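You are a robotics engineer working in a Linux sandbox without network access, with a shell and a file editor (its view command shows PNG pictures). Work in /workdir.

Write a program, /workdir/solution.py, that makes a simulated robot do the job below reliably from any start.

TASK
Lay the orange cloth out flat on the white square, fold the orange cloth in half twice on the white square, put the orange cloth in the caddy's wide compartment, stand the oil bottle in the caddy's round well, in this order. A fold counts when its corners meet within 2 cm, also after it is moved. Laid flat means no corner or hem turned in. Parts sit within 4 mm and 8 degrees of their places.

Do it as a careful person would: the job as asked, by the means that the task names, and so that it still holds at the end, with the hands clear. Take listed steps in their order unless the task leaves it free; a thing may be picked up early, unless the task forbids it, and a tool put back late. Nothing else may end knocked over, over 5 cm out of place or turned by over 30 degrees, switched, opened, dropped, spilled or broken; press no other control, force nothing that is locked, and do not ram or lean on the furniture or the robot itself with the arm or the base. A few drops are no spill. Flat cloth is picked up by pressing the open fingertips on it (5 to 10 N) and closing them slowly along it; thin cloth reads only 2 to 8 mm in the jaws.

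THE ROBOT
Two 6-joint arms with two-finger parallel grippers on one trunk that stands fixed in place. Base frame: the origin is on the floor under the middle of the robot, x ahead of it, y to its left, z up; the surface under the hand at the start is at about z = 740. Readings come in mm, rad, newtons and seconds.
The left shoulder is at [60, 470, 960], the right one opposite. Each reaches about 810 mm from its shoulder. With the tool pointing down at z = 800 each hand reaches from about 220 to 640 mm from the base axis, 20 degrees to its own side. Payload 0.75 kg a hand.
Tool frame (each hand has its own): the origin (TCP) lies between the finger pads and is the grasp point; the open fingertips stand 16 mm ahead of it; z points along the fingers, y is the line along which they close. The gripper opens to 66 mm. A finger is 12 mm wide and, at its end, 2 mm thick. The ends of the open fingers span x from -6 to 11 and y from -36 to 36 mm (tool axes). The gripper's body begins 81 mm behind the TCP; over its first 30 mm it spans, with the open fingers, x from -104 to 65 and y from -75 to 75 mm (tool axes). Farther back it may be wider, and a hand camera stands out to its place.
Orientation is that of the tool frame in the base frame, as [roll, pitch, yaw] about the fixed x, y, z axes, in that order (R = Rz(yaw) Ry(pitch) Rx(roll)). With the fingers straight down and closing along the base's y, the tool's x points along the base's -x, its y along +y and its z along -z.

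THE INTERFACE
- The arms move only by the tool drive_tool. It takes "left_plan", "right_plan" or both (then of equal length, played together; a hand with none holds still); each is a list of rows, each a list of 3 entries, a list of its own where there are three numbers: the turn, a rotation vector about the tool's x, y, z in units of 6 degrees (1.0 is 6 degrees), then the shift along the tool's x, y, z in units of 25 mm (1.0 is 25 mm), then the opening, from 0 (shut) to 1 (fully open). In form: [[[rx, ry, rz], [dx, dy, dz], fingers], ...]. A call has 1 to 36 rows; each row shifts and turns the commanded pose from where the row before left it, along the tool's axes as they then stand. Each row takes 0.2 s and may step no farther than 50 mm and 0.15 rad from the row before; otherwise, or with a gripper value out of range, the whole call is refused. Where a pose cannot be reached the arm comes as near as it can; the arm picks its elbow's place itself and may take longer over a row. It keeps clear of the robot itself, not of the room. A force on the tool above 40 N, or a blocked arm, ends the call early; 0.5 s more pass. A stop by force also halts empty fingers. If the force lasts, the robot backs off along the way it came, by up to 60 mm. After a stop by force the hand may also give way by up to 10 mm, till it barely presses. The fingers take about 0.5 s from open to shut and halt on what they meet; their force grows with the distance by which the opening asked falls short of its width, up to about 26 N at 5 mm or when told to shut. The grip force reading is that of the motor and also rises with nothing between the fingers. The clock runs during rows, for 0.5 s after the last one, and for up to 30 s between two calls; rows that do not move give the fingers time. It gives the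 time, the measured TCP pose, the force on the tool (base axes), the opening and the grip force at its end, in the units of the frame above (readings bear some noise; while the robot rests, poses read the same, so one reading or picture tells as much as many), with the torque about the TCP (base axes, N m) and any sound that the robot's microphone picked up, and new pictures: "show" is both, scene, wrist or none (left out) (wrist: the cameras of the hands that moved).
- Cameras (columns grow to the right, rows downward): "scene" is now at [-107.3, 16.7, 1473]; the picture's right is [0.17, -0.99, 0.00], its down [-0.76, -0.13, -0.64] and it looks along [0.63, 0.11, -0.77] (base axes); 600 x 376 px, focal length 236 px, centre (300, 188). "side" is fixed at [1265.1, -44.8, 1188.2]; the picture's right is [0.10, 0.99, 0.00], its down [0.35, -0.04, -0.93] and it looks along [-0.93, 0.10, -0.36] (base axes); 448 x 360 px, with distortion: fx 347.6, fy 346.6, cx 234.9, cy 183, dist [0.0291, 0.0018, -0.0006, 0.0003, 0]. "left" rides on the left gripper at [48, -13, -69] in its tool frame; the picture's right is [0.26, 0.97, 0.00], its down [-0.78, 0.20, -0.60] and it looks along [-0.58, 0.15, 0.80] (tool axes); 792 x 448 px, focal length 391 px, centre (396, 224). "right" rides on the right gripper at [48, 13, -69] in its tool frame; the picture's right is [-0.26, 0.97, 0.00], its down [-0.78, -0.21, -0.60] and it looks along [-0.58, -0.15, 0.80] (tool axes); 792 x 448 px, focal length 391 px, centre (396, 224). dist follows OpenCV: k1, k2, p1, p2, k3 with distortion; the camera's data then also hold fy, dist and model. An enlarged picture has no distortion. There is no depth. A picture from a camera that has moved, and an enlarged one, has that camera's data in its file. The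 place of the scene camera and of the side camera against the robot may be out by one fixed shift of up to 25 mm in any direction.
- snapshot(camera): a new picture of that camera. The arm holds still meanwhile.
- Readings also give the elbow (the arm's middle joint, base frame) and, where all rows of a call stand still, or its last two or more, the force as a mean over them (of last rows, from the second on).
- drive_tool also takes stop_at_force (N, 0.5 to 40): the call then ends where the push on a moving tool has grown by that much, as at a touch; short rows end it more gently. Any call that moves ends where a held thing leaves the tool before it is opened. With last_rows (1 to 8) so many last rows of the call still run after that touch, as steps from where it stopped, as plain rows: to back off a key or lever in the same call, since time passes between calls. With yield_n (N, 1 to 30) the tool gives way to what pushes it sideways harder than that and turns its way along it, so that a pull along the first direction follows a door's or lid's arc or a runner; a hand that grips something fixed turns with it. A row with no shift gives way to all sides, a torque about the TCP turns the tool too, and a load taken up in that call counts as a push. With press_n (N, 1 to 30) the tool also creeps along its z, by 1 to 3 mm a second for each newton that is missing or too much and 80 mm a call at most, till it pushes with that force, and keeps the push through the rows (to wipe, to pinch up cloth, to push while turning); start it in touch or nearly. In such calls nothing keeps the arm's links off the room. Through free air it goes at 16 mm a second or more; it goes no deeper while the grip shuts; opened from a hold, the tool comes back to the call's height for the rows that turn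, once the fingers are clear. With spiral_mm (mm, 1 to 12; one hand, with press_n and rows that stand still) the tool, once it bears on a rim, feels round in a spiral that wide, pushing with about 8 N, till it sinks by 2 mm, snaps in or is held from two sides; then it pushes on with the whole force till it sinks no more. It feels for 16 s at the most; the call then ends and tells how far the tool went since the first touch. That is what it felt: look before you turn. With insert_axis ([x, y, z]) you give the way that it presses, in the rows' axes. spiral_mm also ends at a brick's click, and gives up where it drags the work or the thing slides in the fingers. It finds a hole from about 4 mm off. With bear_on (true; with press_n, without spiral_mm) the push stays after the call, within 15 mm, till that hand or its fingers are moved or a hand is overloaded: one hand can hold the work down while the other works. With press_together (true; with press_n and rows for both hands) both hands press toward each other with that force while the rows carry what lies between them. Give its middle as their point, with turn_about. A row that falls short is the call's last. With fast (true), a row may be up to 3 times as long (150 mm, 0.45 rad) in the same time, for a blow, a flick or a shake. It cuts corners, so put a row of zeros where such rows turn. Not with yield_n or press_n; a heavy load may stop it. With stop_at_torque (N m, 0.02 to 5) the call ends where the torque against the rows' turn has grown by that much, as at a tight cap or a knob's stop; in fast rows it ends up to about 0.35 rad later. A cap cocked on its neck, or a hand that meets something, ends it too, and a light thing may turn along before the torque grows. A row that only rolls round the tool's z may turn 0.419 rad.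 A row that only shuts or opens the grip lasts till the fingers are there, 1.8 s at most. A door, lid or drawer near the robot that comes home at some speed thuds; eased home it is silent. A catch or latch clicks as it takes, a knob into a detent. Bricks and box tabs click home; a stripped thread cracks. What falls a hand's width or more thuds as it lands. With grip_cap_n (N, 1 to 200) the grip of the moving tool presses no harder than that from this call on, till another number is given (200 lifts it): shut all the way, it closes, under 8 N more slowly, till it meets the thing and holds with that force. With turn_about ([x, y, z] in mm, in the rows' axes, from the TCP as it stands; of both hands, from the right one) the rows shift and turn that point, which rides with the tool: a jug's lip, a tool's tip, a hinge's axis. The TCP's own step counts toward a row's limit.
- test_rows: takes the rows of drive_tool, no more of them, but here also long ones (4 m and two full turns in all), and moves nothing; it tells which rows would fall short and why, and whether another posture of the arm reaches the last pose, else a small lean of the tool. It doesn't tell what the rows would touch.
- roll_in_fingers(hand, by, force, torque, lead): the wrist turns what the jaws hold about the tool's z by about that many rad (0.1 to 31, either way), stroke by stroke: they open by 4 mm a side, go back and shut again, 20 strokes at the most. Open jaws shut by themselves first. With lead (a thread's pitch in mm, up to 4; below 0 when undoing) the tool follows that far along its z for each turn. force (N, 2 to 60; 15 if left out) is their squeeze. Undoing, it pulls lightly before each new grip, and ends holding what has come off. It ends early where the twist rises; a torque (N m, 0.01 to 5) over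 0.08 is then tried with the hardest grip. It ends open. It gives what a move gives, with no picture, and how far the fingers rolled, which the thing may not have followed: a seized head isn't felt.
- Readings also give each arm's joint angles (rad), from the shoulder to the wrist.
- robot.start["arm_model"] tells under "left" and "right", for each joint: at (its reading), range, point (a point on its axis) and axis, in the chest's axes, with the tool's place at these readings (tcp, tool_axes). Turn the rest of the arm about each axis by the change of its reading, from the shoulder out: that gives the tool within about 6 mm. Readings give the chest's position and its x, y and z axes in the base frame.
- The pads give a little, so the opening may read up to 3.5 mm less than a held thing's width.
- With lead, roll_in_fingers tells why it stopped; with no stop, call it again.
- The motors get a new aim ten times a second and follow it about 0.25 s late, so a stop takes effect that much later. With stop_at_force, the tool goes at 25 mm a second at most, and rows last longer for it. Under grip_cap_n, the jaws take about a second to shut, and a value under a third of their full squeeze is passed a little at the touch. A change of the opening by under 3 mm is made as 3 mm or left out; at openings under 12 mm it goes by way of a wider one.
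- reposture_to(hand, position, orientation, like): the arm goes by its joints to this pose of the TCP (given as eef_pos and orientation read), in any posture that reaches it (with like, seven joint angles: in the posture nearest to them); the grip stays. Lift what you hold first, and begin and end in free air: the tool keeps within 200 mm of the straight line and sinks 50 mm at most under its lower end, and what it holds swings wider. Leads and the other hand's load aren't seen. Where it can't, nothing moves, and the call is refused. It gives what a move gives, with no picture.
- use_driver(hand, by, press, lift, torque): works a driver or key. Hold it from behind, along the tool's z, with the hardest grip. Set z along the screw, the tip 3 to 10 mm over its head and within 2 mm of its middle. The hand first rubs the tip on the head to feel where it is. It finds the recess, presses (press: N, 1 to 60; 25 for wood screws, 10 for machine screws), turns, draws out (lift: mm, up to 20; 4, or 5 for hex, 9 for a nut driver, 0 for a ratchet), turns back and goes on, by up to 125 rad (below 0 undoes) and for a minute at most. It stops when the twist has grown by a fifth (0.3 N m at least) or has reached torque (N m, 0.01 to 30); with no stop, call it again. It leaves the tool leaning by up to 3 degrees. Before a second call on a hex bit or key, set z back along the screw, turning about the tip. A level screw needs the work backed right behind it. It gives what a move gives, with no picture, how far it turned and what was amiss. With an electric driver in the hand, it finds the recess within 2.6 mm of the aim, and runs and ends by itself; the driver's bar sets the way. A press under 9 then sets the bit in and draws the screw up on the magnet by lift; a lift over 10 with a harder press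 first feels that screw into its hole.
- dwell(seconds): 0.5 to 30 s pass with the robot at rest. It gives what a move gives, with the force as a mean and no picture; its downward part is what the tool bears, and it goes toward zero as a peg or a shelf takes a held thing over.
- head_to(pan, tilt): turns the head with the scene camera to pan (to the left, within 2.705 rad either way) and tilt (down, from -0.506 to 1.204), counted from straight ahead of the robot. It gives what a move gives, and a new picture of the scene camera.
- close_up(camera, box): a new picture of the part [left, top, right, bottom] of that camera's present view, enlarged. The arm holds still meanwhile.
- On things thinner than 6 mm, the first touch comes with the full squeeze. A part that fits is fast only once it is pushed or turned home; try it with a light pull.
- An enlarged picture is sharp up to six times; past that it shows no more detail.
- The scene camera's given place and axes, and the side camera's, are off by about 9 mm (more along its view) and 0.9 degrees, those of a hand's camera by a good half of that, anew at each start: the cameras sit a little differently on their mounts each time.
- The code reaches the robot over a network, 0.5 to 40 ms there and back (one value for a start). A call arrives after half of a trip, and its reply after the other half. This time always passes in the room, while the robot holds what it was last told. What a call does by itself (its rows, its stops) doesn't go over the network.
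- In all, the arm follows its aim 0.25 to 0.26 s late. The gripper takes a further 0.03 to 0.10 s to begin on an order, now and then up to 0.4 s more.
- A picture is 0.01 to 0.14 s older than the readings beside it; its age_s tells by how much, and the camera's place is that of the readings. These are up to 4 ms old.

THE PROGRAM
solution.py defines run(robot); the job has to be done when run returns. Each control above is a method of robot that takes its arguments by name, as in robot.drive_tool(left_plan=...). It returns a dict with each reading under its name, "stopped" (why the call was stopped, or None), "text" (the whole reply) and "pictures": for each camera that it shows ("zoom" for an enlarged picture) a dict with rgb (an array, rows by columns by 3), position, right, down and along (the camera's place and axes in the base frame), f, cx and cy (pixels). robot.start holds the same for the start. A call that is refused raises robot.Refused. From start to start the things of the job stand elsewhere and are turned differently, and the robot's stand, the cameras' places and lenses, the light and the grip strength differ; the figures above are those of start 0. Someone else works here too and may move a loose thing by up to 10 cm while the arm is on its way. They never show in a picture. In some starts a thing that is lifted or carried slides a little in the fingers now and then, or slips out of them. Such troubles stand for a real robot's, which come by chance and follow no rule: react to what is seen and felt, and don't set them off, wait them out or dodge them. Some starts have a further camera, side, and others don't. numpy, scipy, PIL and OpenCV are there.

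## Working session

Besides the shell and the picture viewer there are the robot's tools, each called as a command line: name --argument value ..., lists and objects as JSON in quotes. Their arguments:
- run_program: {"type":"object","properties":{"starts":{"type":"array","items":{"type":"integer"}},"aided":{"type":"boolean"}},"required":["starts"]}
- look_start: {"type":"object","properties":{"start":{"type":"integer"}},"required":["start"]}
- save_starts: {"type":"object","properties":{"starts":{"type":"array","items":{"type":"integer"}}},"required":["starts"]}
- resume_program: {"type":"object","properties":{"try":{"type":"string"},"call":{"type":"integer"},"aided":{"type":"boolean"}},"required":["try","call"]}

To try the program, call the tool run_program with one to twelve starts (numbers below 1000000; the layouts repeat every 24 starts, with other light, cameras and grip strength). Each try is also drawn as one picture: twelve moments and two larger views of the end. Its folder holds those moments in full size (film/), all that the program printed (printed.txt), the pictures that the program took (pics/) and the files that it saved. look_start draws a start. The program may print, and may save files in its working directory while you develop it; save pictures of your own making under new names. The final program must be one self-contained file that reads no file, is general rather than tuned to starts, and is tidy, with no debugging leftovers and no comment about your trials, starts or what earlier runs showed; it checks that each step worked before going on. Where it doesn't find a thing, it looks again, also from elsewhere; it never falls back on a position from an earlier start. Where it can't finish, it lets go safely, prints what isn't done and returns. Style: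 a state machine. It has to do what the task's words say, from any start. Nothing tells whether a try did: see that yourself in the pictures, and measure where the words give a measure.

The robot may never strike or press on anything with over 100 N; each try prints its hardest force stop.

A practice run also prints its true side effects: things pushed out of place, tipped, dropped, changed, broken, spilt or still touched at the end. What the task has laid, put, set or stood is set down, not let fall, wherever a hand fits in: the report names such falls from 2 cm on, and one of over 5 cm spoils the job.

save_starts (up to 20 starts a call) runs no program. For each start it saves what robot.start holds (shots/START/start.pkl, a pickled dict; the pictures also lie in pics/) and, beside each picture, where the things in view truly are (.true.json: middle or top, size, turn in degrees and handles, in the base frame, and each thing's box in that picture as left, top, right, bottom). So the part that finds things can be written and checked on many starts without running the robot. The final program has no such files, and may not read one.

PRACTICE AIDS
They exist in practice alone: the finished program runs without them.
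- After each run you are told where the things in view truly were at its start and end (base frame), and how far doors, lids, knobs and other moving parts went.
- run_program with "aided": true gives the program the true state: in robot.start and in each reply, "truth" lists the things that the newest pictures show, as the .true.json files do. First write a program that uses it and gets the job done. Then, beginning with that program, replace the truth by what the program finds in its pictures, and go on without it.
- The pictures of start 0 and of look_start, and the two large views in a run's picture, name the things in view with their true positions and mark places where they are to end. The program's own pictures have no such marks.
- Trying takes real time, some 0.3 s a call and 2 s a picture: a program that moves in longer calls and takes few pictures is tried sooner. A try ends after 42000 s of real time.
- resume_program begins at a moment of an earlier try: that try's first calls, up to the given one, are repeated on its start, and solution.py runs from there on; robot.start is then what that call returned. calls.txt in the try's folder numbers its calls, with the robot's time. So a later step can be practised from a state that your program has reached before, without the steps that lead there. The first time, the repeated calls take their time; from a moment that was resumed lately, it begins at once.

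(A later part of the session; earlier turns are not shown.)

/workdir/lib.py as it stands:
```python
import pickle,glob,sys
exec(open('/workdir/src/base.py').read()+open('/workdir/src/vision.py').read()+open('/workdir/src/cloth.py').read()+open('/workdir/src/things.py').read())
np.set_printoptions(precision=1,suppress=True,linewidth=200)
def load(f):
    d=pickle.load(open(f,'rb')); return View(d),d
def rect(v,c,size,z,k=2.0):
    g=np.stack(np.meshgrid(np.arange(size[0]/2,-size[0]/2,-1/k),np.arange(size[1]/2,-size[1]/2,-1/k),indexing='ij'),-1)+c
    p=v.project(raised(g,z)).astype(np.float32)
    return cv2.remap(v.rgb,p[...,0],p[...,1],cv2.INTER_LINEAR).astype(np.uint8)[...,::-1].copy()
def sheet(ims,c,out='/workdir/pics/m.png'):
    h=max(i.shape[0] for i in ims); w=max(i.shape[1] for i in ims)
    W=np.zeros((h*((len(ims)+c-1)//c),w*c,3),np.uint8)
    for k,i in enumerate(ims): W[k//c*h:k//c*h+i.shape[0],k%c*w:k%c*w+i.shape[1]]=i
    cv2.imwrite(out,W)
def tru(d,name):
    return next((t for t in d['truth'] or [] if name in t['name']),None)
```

View /workdir/pics/m.png

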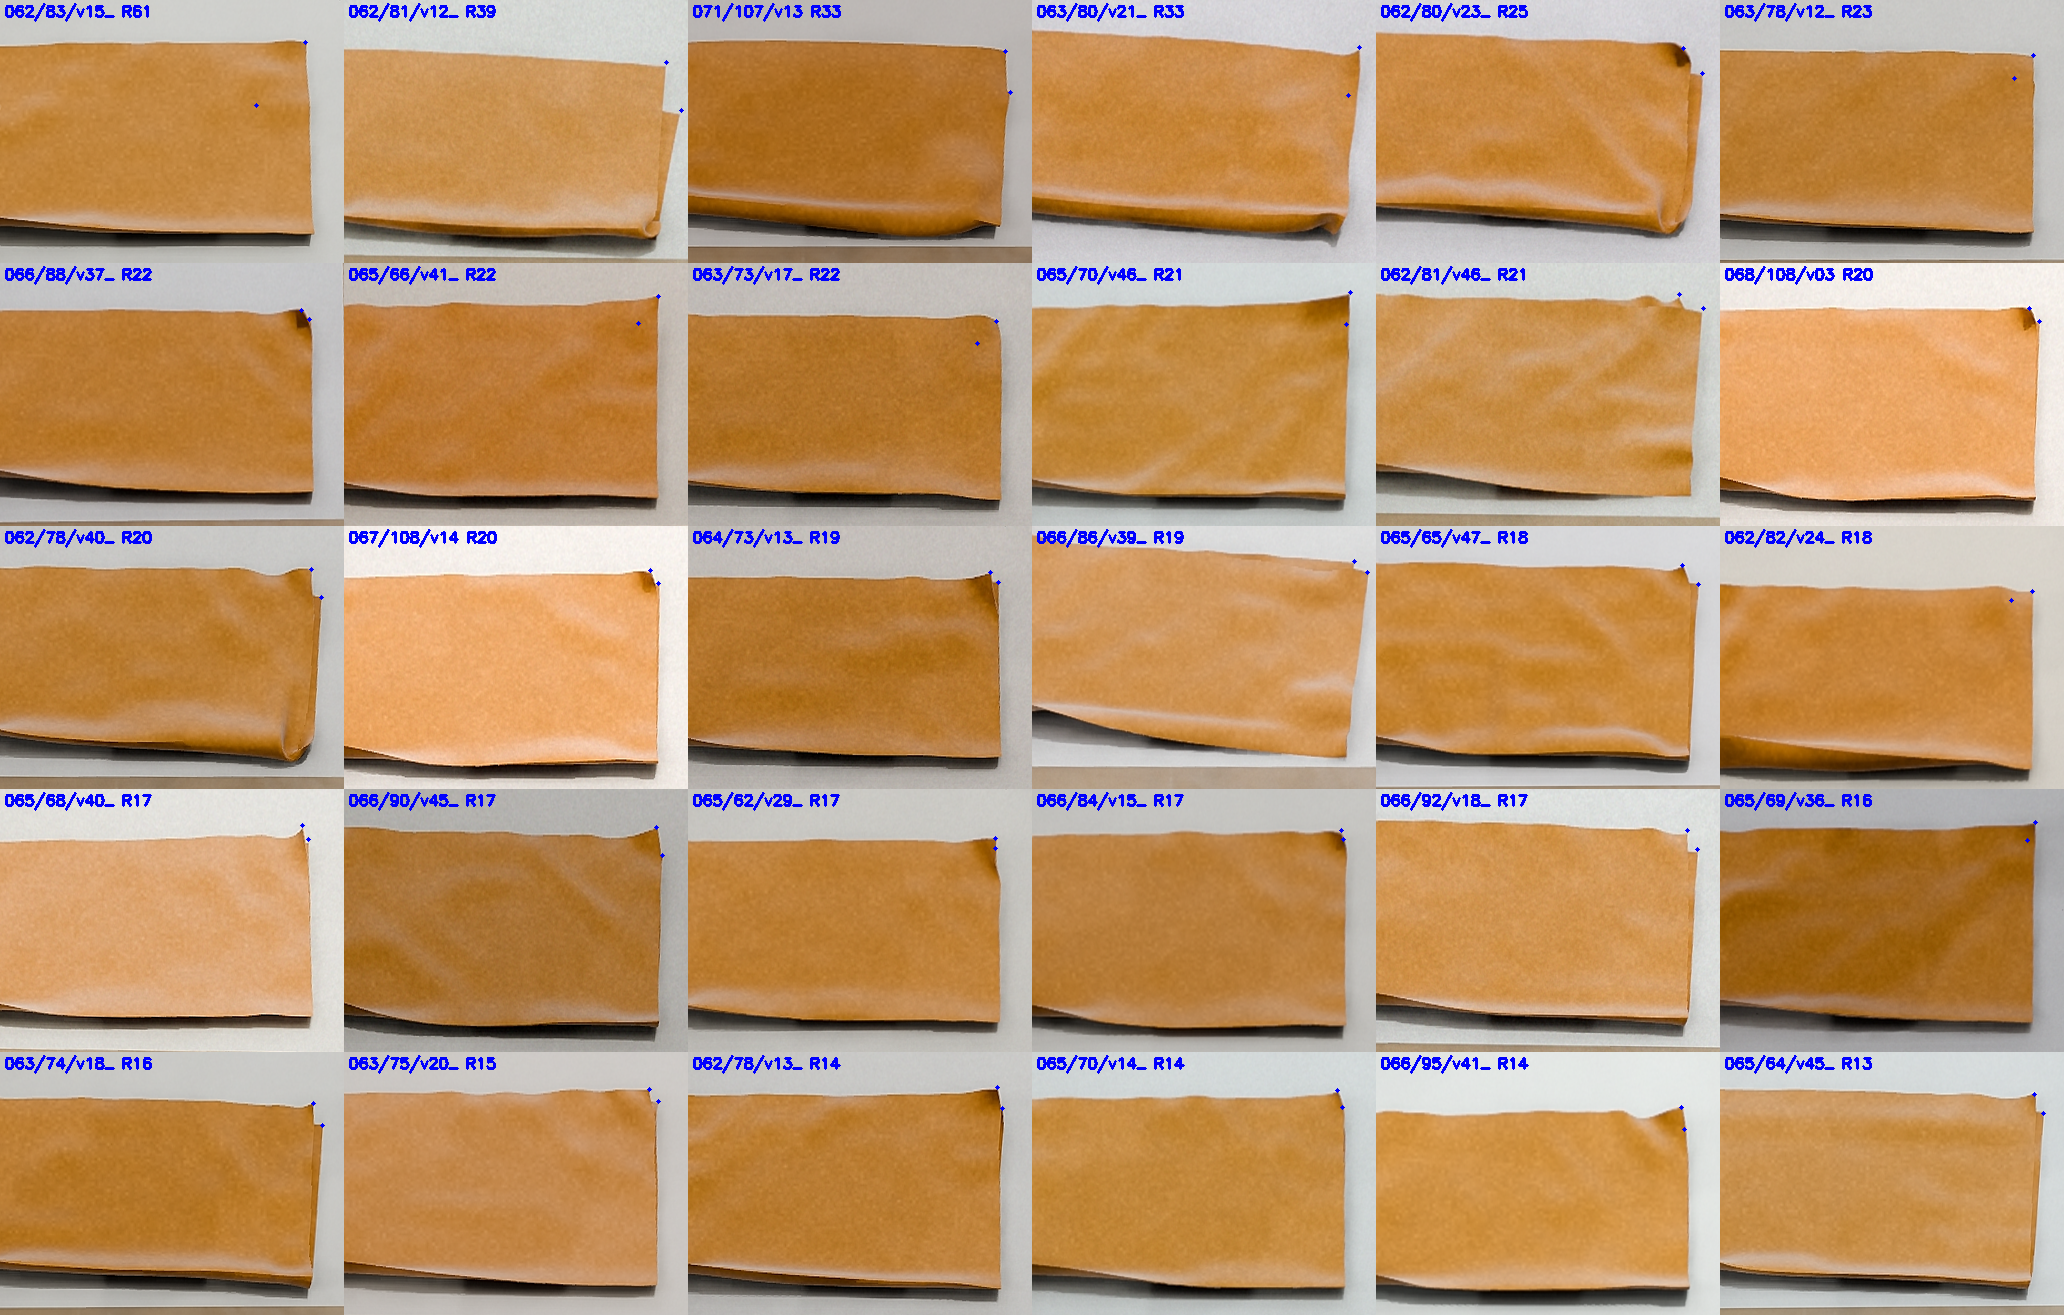

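```bash
cd /workdir && cat an114.py; sed -n 140,180p src/job_look.py; for s in $(seq 216 227); do echo $s $(tail -1 runs/072_start$s/calls.txt | cut -c1-100) $(ls runs/072_start$s/pics/*right.png | wc -l); done; for s in $(seq 228 239); do echo $s $(tail -1 runs/073_start$s/calls.txt | cut -c1-100) $(ls runs/073_start$s/pics/*right.png | wc -l); done
```

```text
# an114.py RUN: every wrist close-up of a stack in an unaided run
import sys,glob,cv2,numpy as np,json
ims=[]
for D in sorted(glob.glob(f'runs/{sys.argv[1]}_start*/')):
    if len(sys.argv)>2 and D.split('start')[1][:-1] not in sys.argv[2:]: continue
    for f in sorted(glob.glob(D+'pics/*_zoom.png')):
        c=json.load(open(f[:-3]+'json'))
        if c['position'][2]<920 and c['along'][2]<-.5:
            im=cv2.resize(cv2.imread(f),(330,207),interpolation=cv2.INTER_AREA)
            cv2.putText(im,D.split('start')[1][:-1]+':'+f[-12:-9],(4,16),0,.55,(255,0,0),2); ims.append(im)
print(len(ims))
while len(ims)%6: ims.append(ims[0]*0)
cv2.imwrite('pics/m.png',np.vstack([np.hstack(ims[i:i+6]) for i in range(0,len(ims),6)]))
        height = max(z, TABLE + BOTTLE_HEIGHT + 45)
        self.arms.move({hand: [(raised(tip, max(tip[2], height)),),
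                               (raised(spot, height), attitude(yaw, tilt), FULL_OPEN), (raised(spot, z),)]})
        self.arms.rest([hand], show="wrist")
        return self.eyes.wrist(hand)

    def look_beside(self, hand, corner, yaw, floor, back, height):
        """A hand's close-up of the folded cloth's corners, from low on their right."""
        tip = raised(corner - [0, back], floor + height)
        self.arms.move({hand: [(tip + (60 + 1.5 * height) * UP, attitude(np.pi / 2), FULL_OPEN), (tip,)]})
        self.arms.rest([hand], show="wrist")
        view = self.eyes.close_up(hand, self.eyes.wrist(hand), raised(rectangle(corner + [-7, 17], (90, 100)), floor))
        return Stack(view, corner, yaw, floor)

    def caddy_views(self):
        """Pictures of the caddy and the bottle: the scene camera's, and as long as more are wanted, the left hand's."""
        self.step_aside()
        yield self.see_caddy()
        for offset in ((20, 420), (100, 300), (-60, 560)):
            view = self.look_down("left", self.square + offset, 0.0, TABLE + 300, 0.55)
            self.note_caddy(view)
            yield view
        self.step_aside()

    def see_caddy(self):
        view = self.eyes.scene(raised(rectangle(self.square + [20, 420], (520, 560)), CADDY_TOP))
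        self.note_caddy(view)
        return view

    def note_caddy(self, view):
        """Finds the well and the caddy's heading; a well that is hidden keeps its last place."""
        well = find_well(view, self.square + [100, 330], 140)
        if well is not None:
            self.well, self.caddy_yaw = well, caddy_yaw(view, well)

    def find_caddy(self):
        return any(self.well is not None for _ in self.caddy_views())

    def on_table(self, pinch):
        offset = pinch.middle - self.square
        return bool(pinch.stance) and offset[0] > 14 - TABLE_FRONT and offset[1] > 14 - TABLE_RIGHT
216 295 506.3 s close_up 7
217 153 254.8 s close_up 6
218 203 341.6 s close_up 6
219 154 256.1 s close_up 6
220 179 295.5 s close_up 6
221 728 1222.1 s close_up 10
222 133 219.2 s close_up 6
223 142 239.4 s close_up 6
224 653 1095.3 s close_up 7
225 132 220.9 s close_up 6
226 152 248.4 s close_up 6
227 247 422.5 s close_up 6
228 291 487.8 s close_up 7
229 380 650.6 s close_up 8
230 149 249.3 s close_up 6
231 171 276.6 s close_up 6
232 154 261.9 s close_up 6
233 137 227.3 s close_up 6
234 240 401.0 s close_up 6
235 133 220.2 s close_up 6
236 144 235.2 s close_up 6
237 243 386.9 s close_up 6
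238 173 281.2 s close_up 6
239 240 391.4 s close_up 6
```

```bash
cd /workdir && python3 - <<'E'
import glob,cv2,numpy as np,json
ims=[]
for D in ['runs/073_start228/','runs/073_start237/','runs/073_start229/']:
    for f in sorted(glob.glob(D+'pics/*_zoom.png')):
        c=json.load(open(f[:-3]+'json'))
        if c['position'][2]<920 and c['along'][2]<-.5:
            im=cv2.resize(cv2.imread(f),(660,373),interpolation=cv2.INTER_AREA)
            cv2.putText(im,D.split('start')[1][:-1]+':'+f[-12:-9],(4,16),0,.55,(255,0,0),2); ims.append(im)
while len(ims)%3: ims.append(ims[0]*0)
cv2.imwrite('pics/m.png',np.vstack([np.hstack(ims[i:i+3]) for i in range(0,len(ims),3)]))
E
```

```text
(no output)
```

View /workdir/pics/m.png

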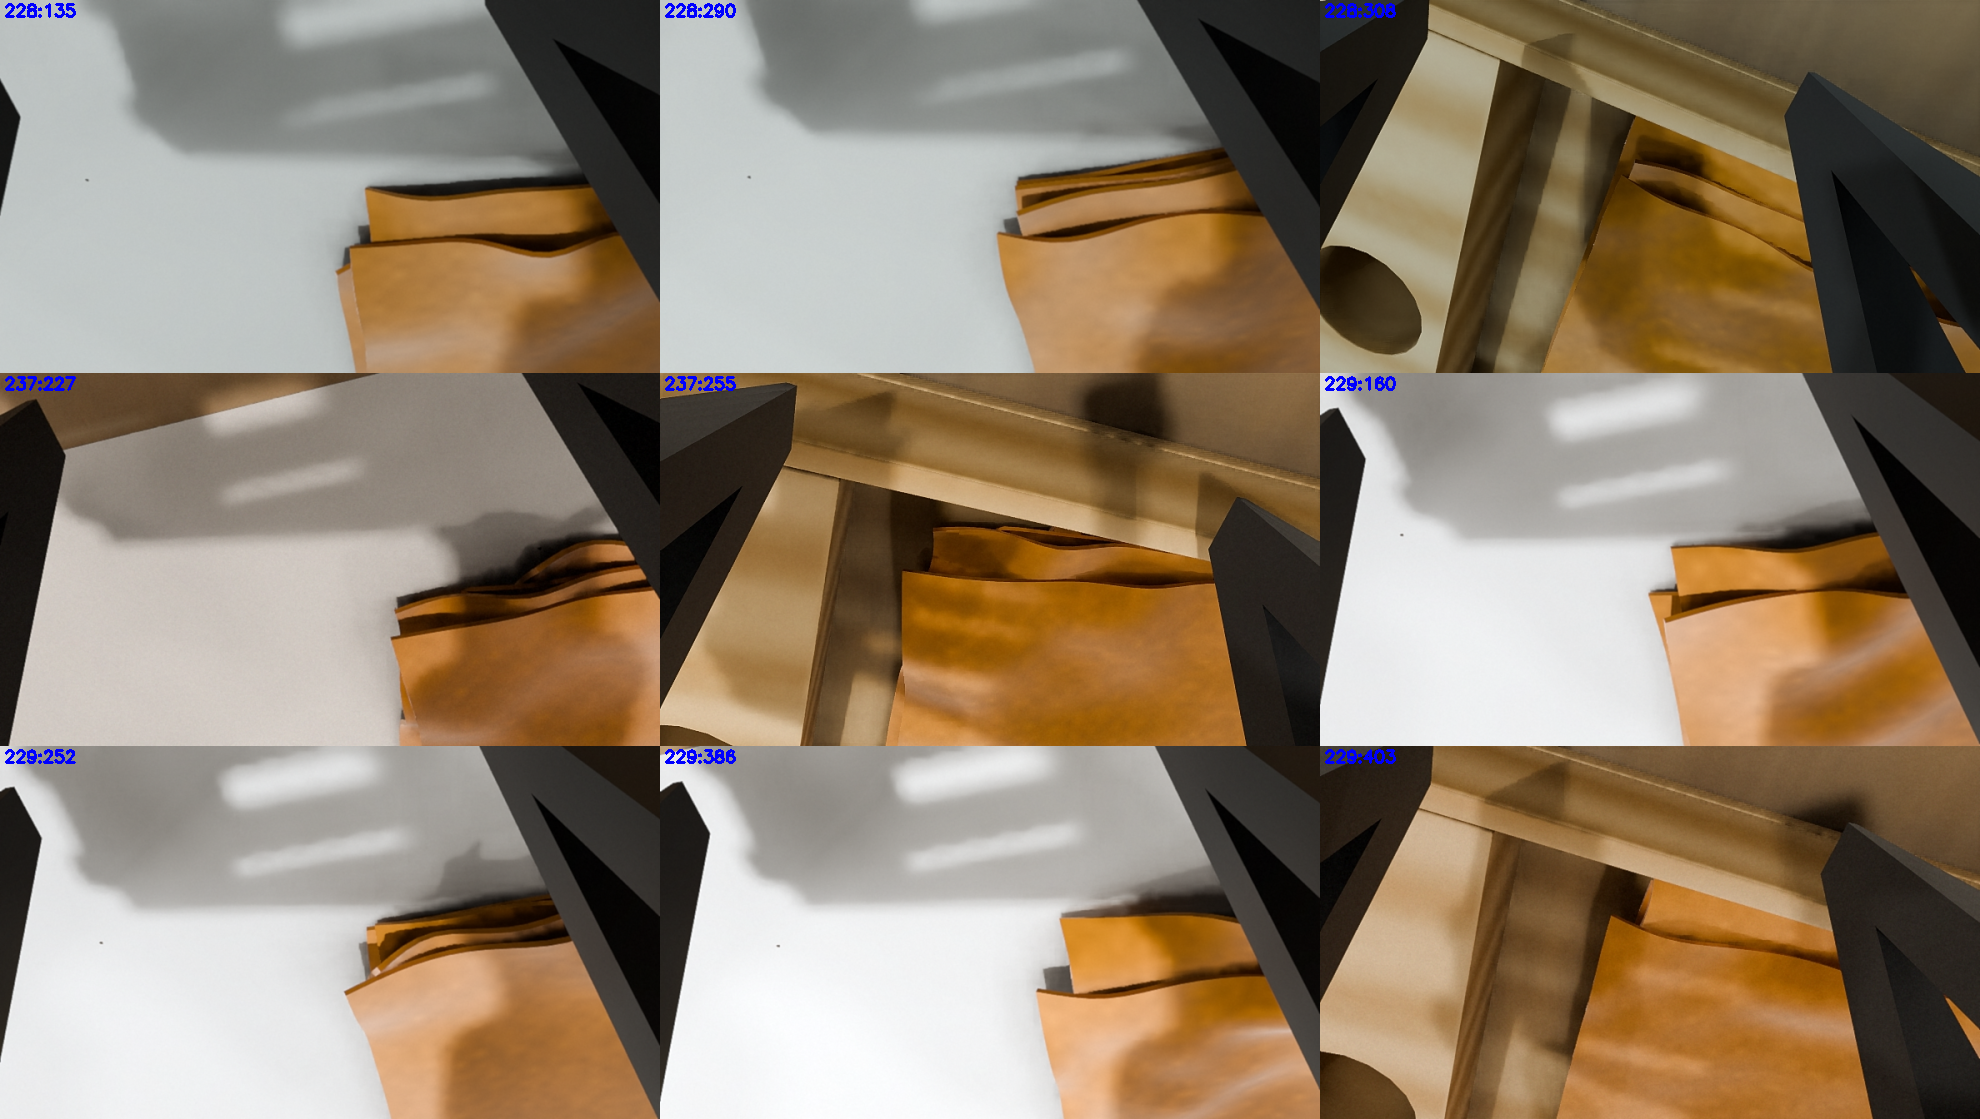

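```bash
cd /workdir && cat > an123.py <<'E'
# for unaided runs: strip, quarter (rectified) and wrist close-up of every fold
import sys,glob,cv2,numpy as np,json
def rect(f,R=105,n=230,M=None):
    c=json.load(open(f[:-3]+'json')); im=cv2.imread(f); g=lambda k:np.array(c[k])
    l=np.log(im.astype(float)+6); m=((l[...,2]-l[...,0])>.75)&(im[...,2]>100)
    m=cv2.morphologyEx(m.astype(np.uint8),cv2.MORPH_OPEN,np.ones((5,5))); k,lab,st,ce=cv2.connectedComponentsWithStats(m)
    j=1+np.argmax(st[1:,4]); u,v=ce[j]; d=g('along')+(u-c['cx'])/c['f']*g('right')+(v-c['cy'])/c['f']*g('down'); M=(g('position')+d*(742-g('position')[2])/d[2])[:2]
    a=np.linspace(R,-R,n); X,Y=np.meshgrid(a+M[0],a+M[1],indexing='ij'); d=np.stack([X,Y,X*0+742],-1)-g('position')
    return cv2.remap(im,(c['cx']+c['f']*(d@g('right'))/(d@g('along'))).astype(np.float32),(c['cy']+c['f']*(d@g('down'))/(d@g('along'))).astype(np.float32),cv2.INTER_LINEAR)
rows=[]
for t in sys.argv[1:]:
    D=f'runs/{t}/pics/'; fs=sorted(glob.glob(D+'*_zoom.png')); ns=[int(f[-12:-9]) for f in fs]
    cs=[json.load(open(f[:-3]+'json')) for f in fs]
    fine=[f for f,n,c in zip(fs,ns,cs) if n-1 in ns and c['position'][2]>1200 and n+1 not in ns]
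    for f,n,c in zip(fs,ns,cs):
        if c['position'][2]<920 and c['along'][2]<-.5 and glob.glob(D+'%03d_right.png'%(n-1)):
            b=[x for x in fine if int(x[-12:-9])<n][-4:]
            r=np.hstack([cv2.resize(cv2.imread(b[0]),(367,230),interpolation=cv2.INTER_AREA)[:,40:-40],cv2.resize(cv2.imread(b[1]),(367,230),interpolation=cv2.INTER_AREA)[:,40:-40],rect(b[3]),cv2.resize(cv2.imread(f),(407,230),interpolation=cv2.INTER_AREA)[:,170:]])
            cv2.putText(r,t[9:]+':%d'%n,(4,16),0,.55,(255,0,0),2); rows.append(r)
if len(rows)%2: rows.append(rows[0]*0)
cv2.imwrite('pics/m.png',np.vstack([np.hstack(rows[i:i+2]) for i in range(0,len(rows),2)]))
E
python3 an123.py 072_start216 072_start221 072_start224 073_start228 073_start229
```

```text
(no output)
```

View /workdir/pics/m.png

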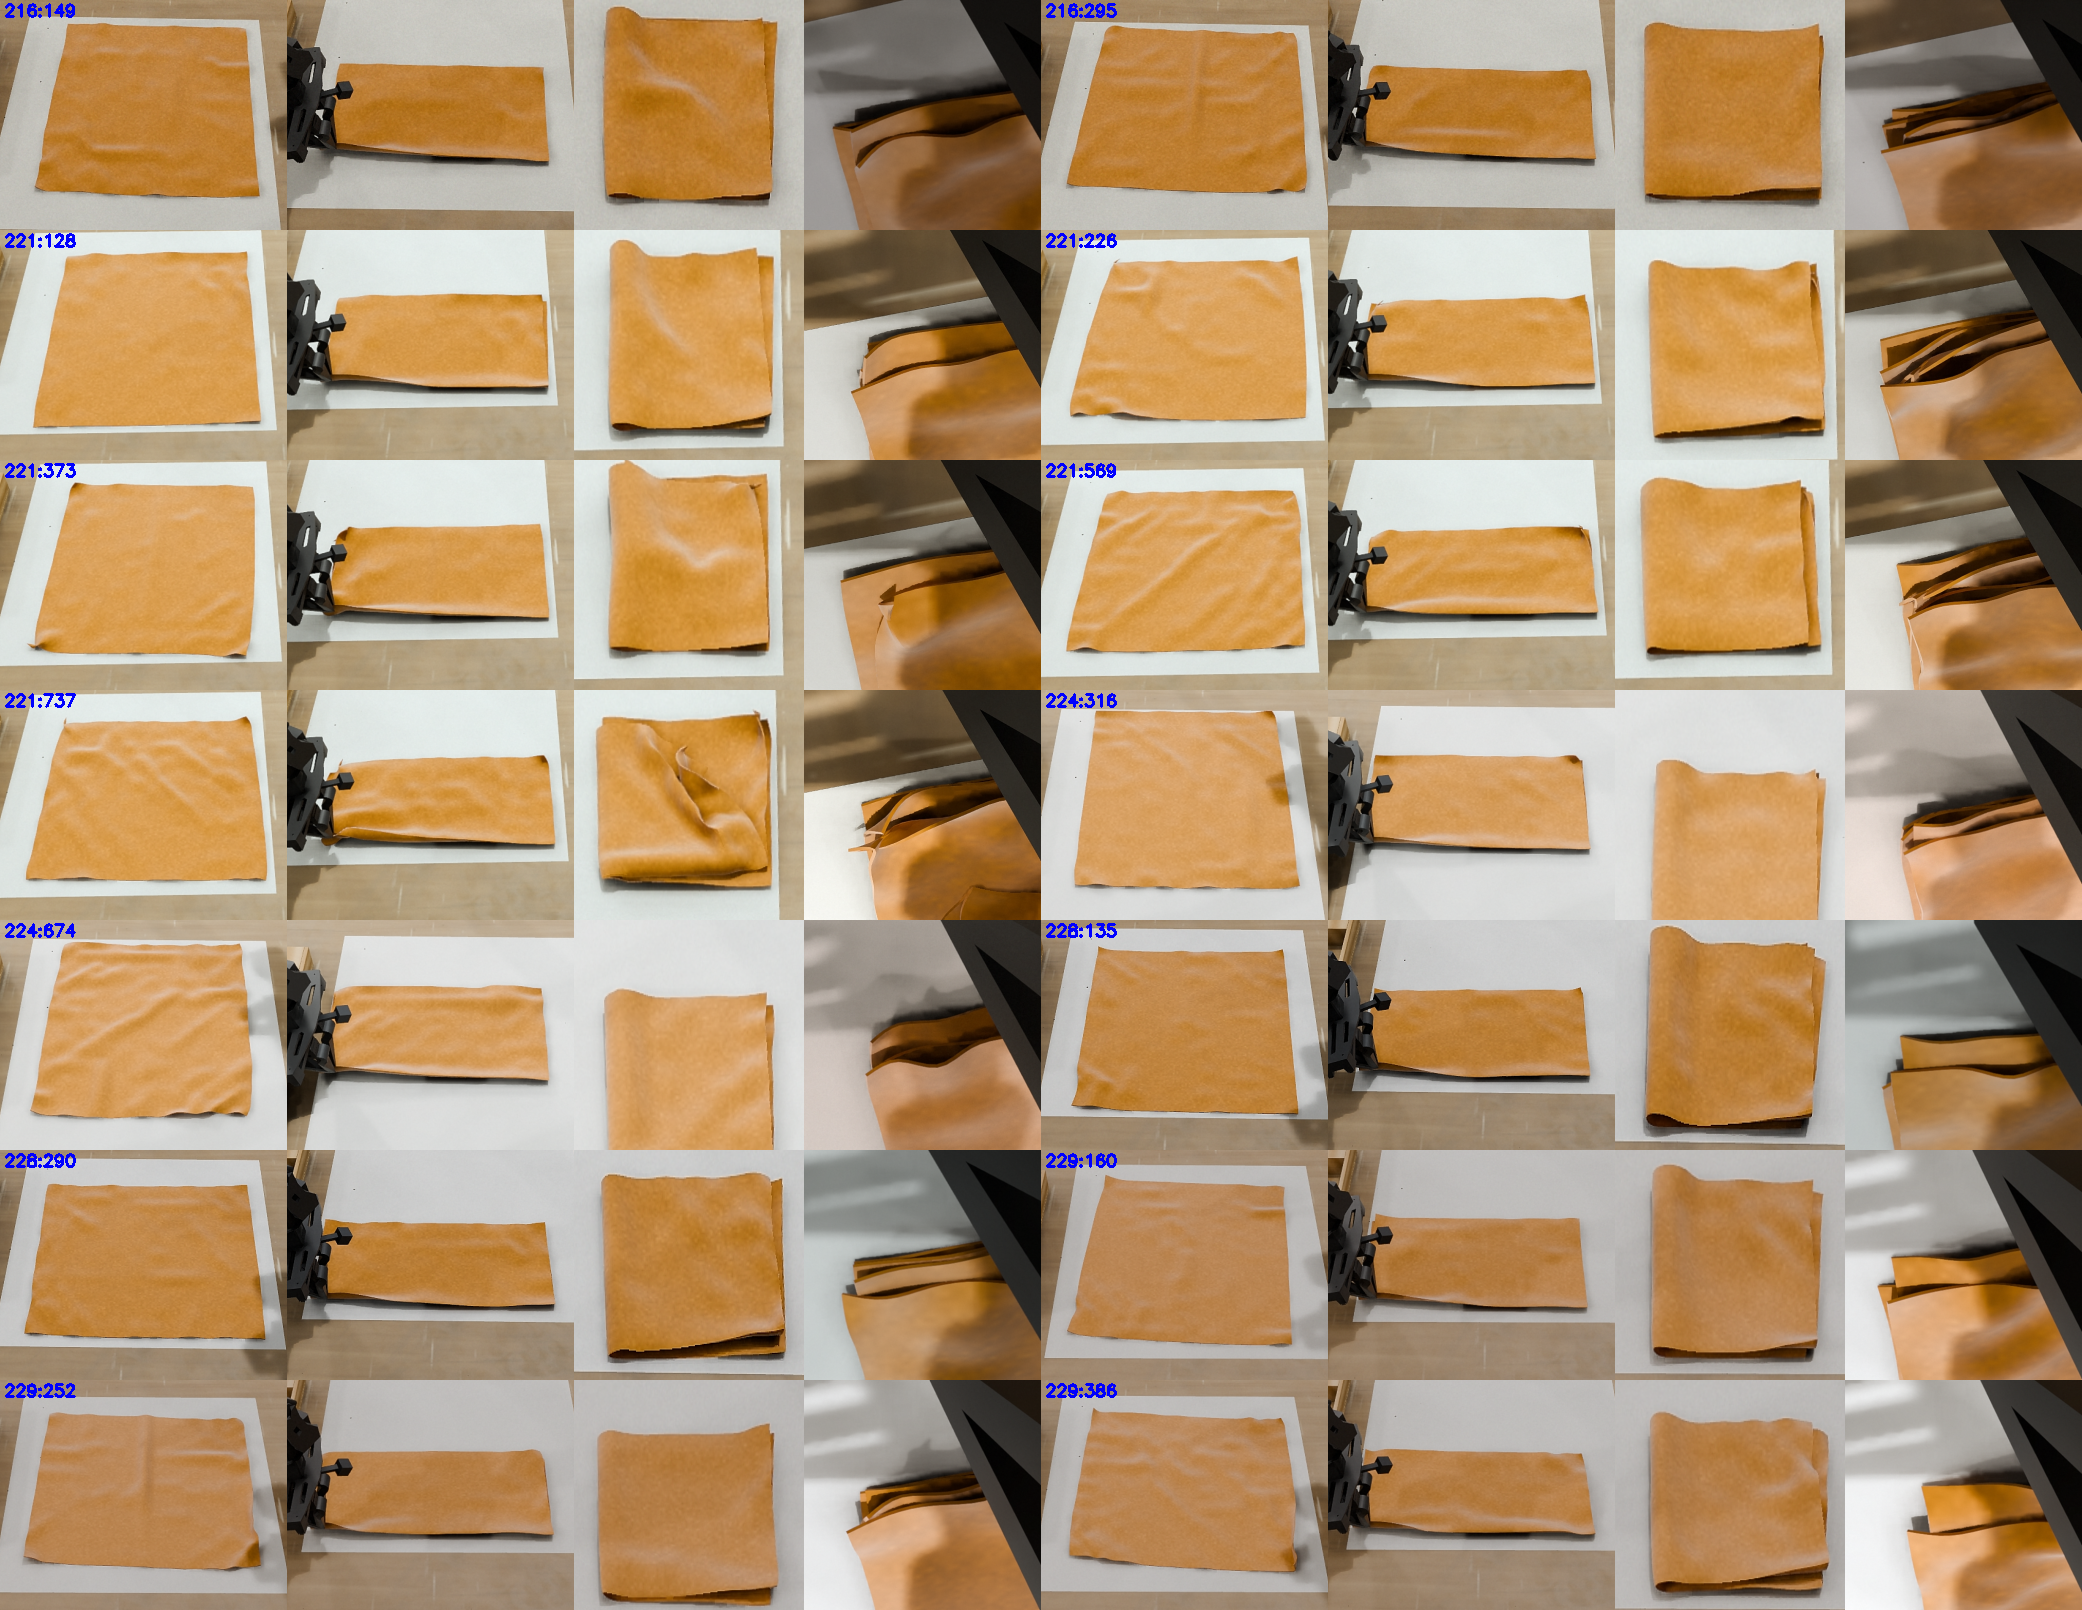

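```bash
cd /workdir && cat an119.py; cat an92.py; cat an104.py | head -40; ls runs/073_start228/pics | head -30 | tr '\n' ' '; cat runs/073_start228/pics/135_zoom.json
```

```text
# an119.py RUN: for an unaided run, the program's own measures on its kept close-ups
from lib import *
import json
def pic(f):
    c=json.load(open(f[:-3]+'json')); c['rgb']=cv2.imread(f)[...,::-1]; return View(c)
SQ={}
for ks,S in (((0,7),(450,60)),((1,3,6,14,17,19,22),(500,10)),((2,9,16,20),(550,60)),((4,),(450,10)),((5,),(500,110)),((8,15,21),(400,10)),((10,12,18,23),(600,10)),((11,),(500,-90)),((13,),(550,10))):
    for k in ks: SQ[k]=np.array(S,float)
for D in sorted(glob.glob(f'runs/{sys.argv[1]}_start*/')):
    s=int(D.split('start')[1][:-1]); S=SQ[s%24]; fs=sorted(glob.glob(D+'pics/*_zoom.png')); out=[]
    for i,f in enumerate(fs):
        c=json.load(open(f[:-3]+'json'))
        if not (c['position'][2]<920 and c['along'][2]<-.5): continue
        cv,v=pic(f),pic(fs[i-1])
        if c['position'][1]<S[1]+150:
            sh=Sheet(orange_outline(v,S)); mid=cv.on_plane(cv.size/2,740)-[-7,17]
            best=[Stack(cv,mid+[dx,dy],sh.yaw,740).corner_spread() for dx,dy in ((0,0),(5,-8),(0,-12))]
            out.append('sq%s~%.0f%s'%(f[-12:-9],np.median(best),' RUMPLED'*int(rumpled(v,sh.corners[1],sh.yaw,740))))
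        else:
            w=find_well(v,S+[100,330],100); y=caddy_yaw(v,w)
            out.append('caddy%s%s'%(f[-12:-9],' RUMPLED'*int(rumpled(v,w+turned(STOWED_CORNER-[WELL_TO_COMPARTMENT,0],y),y,746))))
    print(s,' | '.join(out))
from lib import *
R=pickle.load(open('fans.pkl','rb')); sp=lambda C:np.linalg.norm(C[:,None]-C[None],axis=-1).max()
rows=[]
for r in R:
    cs=r['cs']; h,re_=r['hand'][:2],r['rend'][:2]; al=unit(re_-h); long=norm(re_-h)>282; fl=np.clip((cs[1]-cs[0])@al,-4.5,5.5)
    da,dx=-0.1-5.5*long+1.2*fl,1.2+2.5*long-fl
    d=.85*np.array([dx+.24*da,-da,0]); Q=r['Q'].copy(); Q[2:]+=d
    rows.append((r['n'],sp(r['Q']),sp(Q),long,fl))
for v in ('060','061','062','063','064'):
    A=np.array([r[1:3] for r in rows if r[0][:3]==v]); print(v,len(A),(A<=20).mean(0).round(2),(A<=17).mean(0).round(2),' '.join('%d>%d'%tuple(a) for a in A))
# history of Bl through the folds
from lib import *
import re
out=[]
for r in sys.argv[1:]:
  for D in sorted(glob.glob(f'runs/{r}_start*/')):
    L=open(D+'log.txt').read().split('\n')
    looks=[(i,l.split()[2],int(l.split()[1])) for i,l in enumerate(L) if l.startswith('LOOK')]
    P=lambda lk:pickle.load(open(D+'v%02d_%s.pkl'%(lk[2],lk[1]),'rb'))
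    T=lambda lk:np.array(P(lk)['truth']['own_corners'])
    for i,l in enumerate(L):
        if not l.startswith('## fold_once'): continue
        before=[k for k in looks if k[0]<i][-1]; after=[k for k in looks if k[0]>i][:4]
        if [k[1] for k in after]!=['hang','check_half','pat_corner','check_quarter']: continue
        C=T(before); rr=np.argsort(C[:,1])[:2]; ll=np.argsort(C[:,1])[2:]; rr=rr[np.argsort(C[rr,0])]; ll=ll[np.argsort(C[ll,0])]; Br,Tr,Tl,Bl=rr[0],rr[1],ll[1],ll[0]
        H,F,Q=(T(k) for k in after[1:]); sp=lambda C:max(norm(a-b) for a in C for b in C)
        path=''.join({'take_apex':'|','lay_toward':'T','lay_away':'A','tug':'g','fold_once':'F'}.get(x.split()[1],'') for x in L[:i] if x.startswith('## '))
        cuts=[x for x in L[:i] if 'sheet sides' in x][-1]; cuts=np.array(re.search(r'cuts \[(.*?)\]',cuts).group(1).split(),float)
        f=lambda v:'%3d%4d'%tuple(v[:2])
        out.append((Q[Bl,2],'%s/%s Sx%d %-16s flat z%2d cut%4.1f |half Bl-Tl%s z%2d,%2d |fan%s z%2d,%2d sp%2d |pat%s z%2d,%2d sp%2d'%(r,D[14:-1],round(P(before)['square'][0],-1),path[-16:],C[Bl,2]-740,cuts[3],f(H[Bl]-H[Tl]),H[Bl,2]-740,H[Tl,2]-740,f(F[Bl]-F[Br]),F[Bl,2]-740,F[Tl,2]-740,sp(F),f(Q[Bl]-Q[Br]),Q[Bl,2]-740,Q[Tl,2]-740,sp(Q))))
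out.sort(reverse=True); print('\n'.join(o[1] for o in out))
000_left.json 000_left.png 000_right.json 000_right.png 000_scene.json 000_scene.png 000_side.json 000_side.png 004_scene.json 004_scene.png 005_zoom.json 005_zoom.png 006_zoom.json 006_zoom.png 008_left.json 008_left.png 008_right.json 008_right.png 010_left.json 010_left.png 010_right.json 010_right.png 013_left.json 013_left.png 013_right.json 013_right.png 015_left.json 015_left.png 015_right.json 015_right.png {"position": [557.3, -215.3, 846.3], "right": [-0.9523, 0.2801, -0.1208], "down": [0.1336, 0.7391, 0.6603], "along": [0.2743, 0.6127, -0.7412], "f": 810.9, "cx": 274.7, "cy": 186.7, "age_s": 0.036}
```

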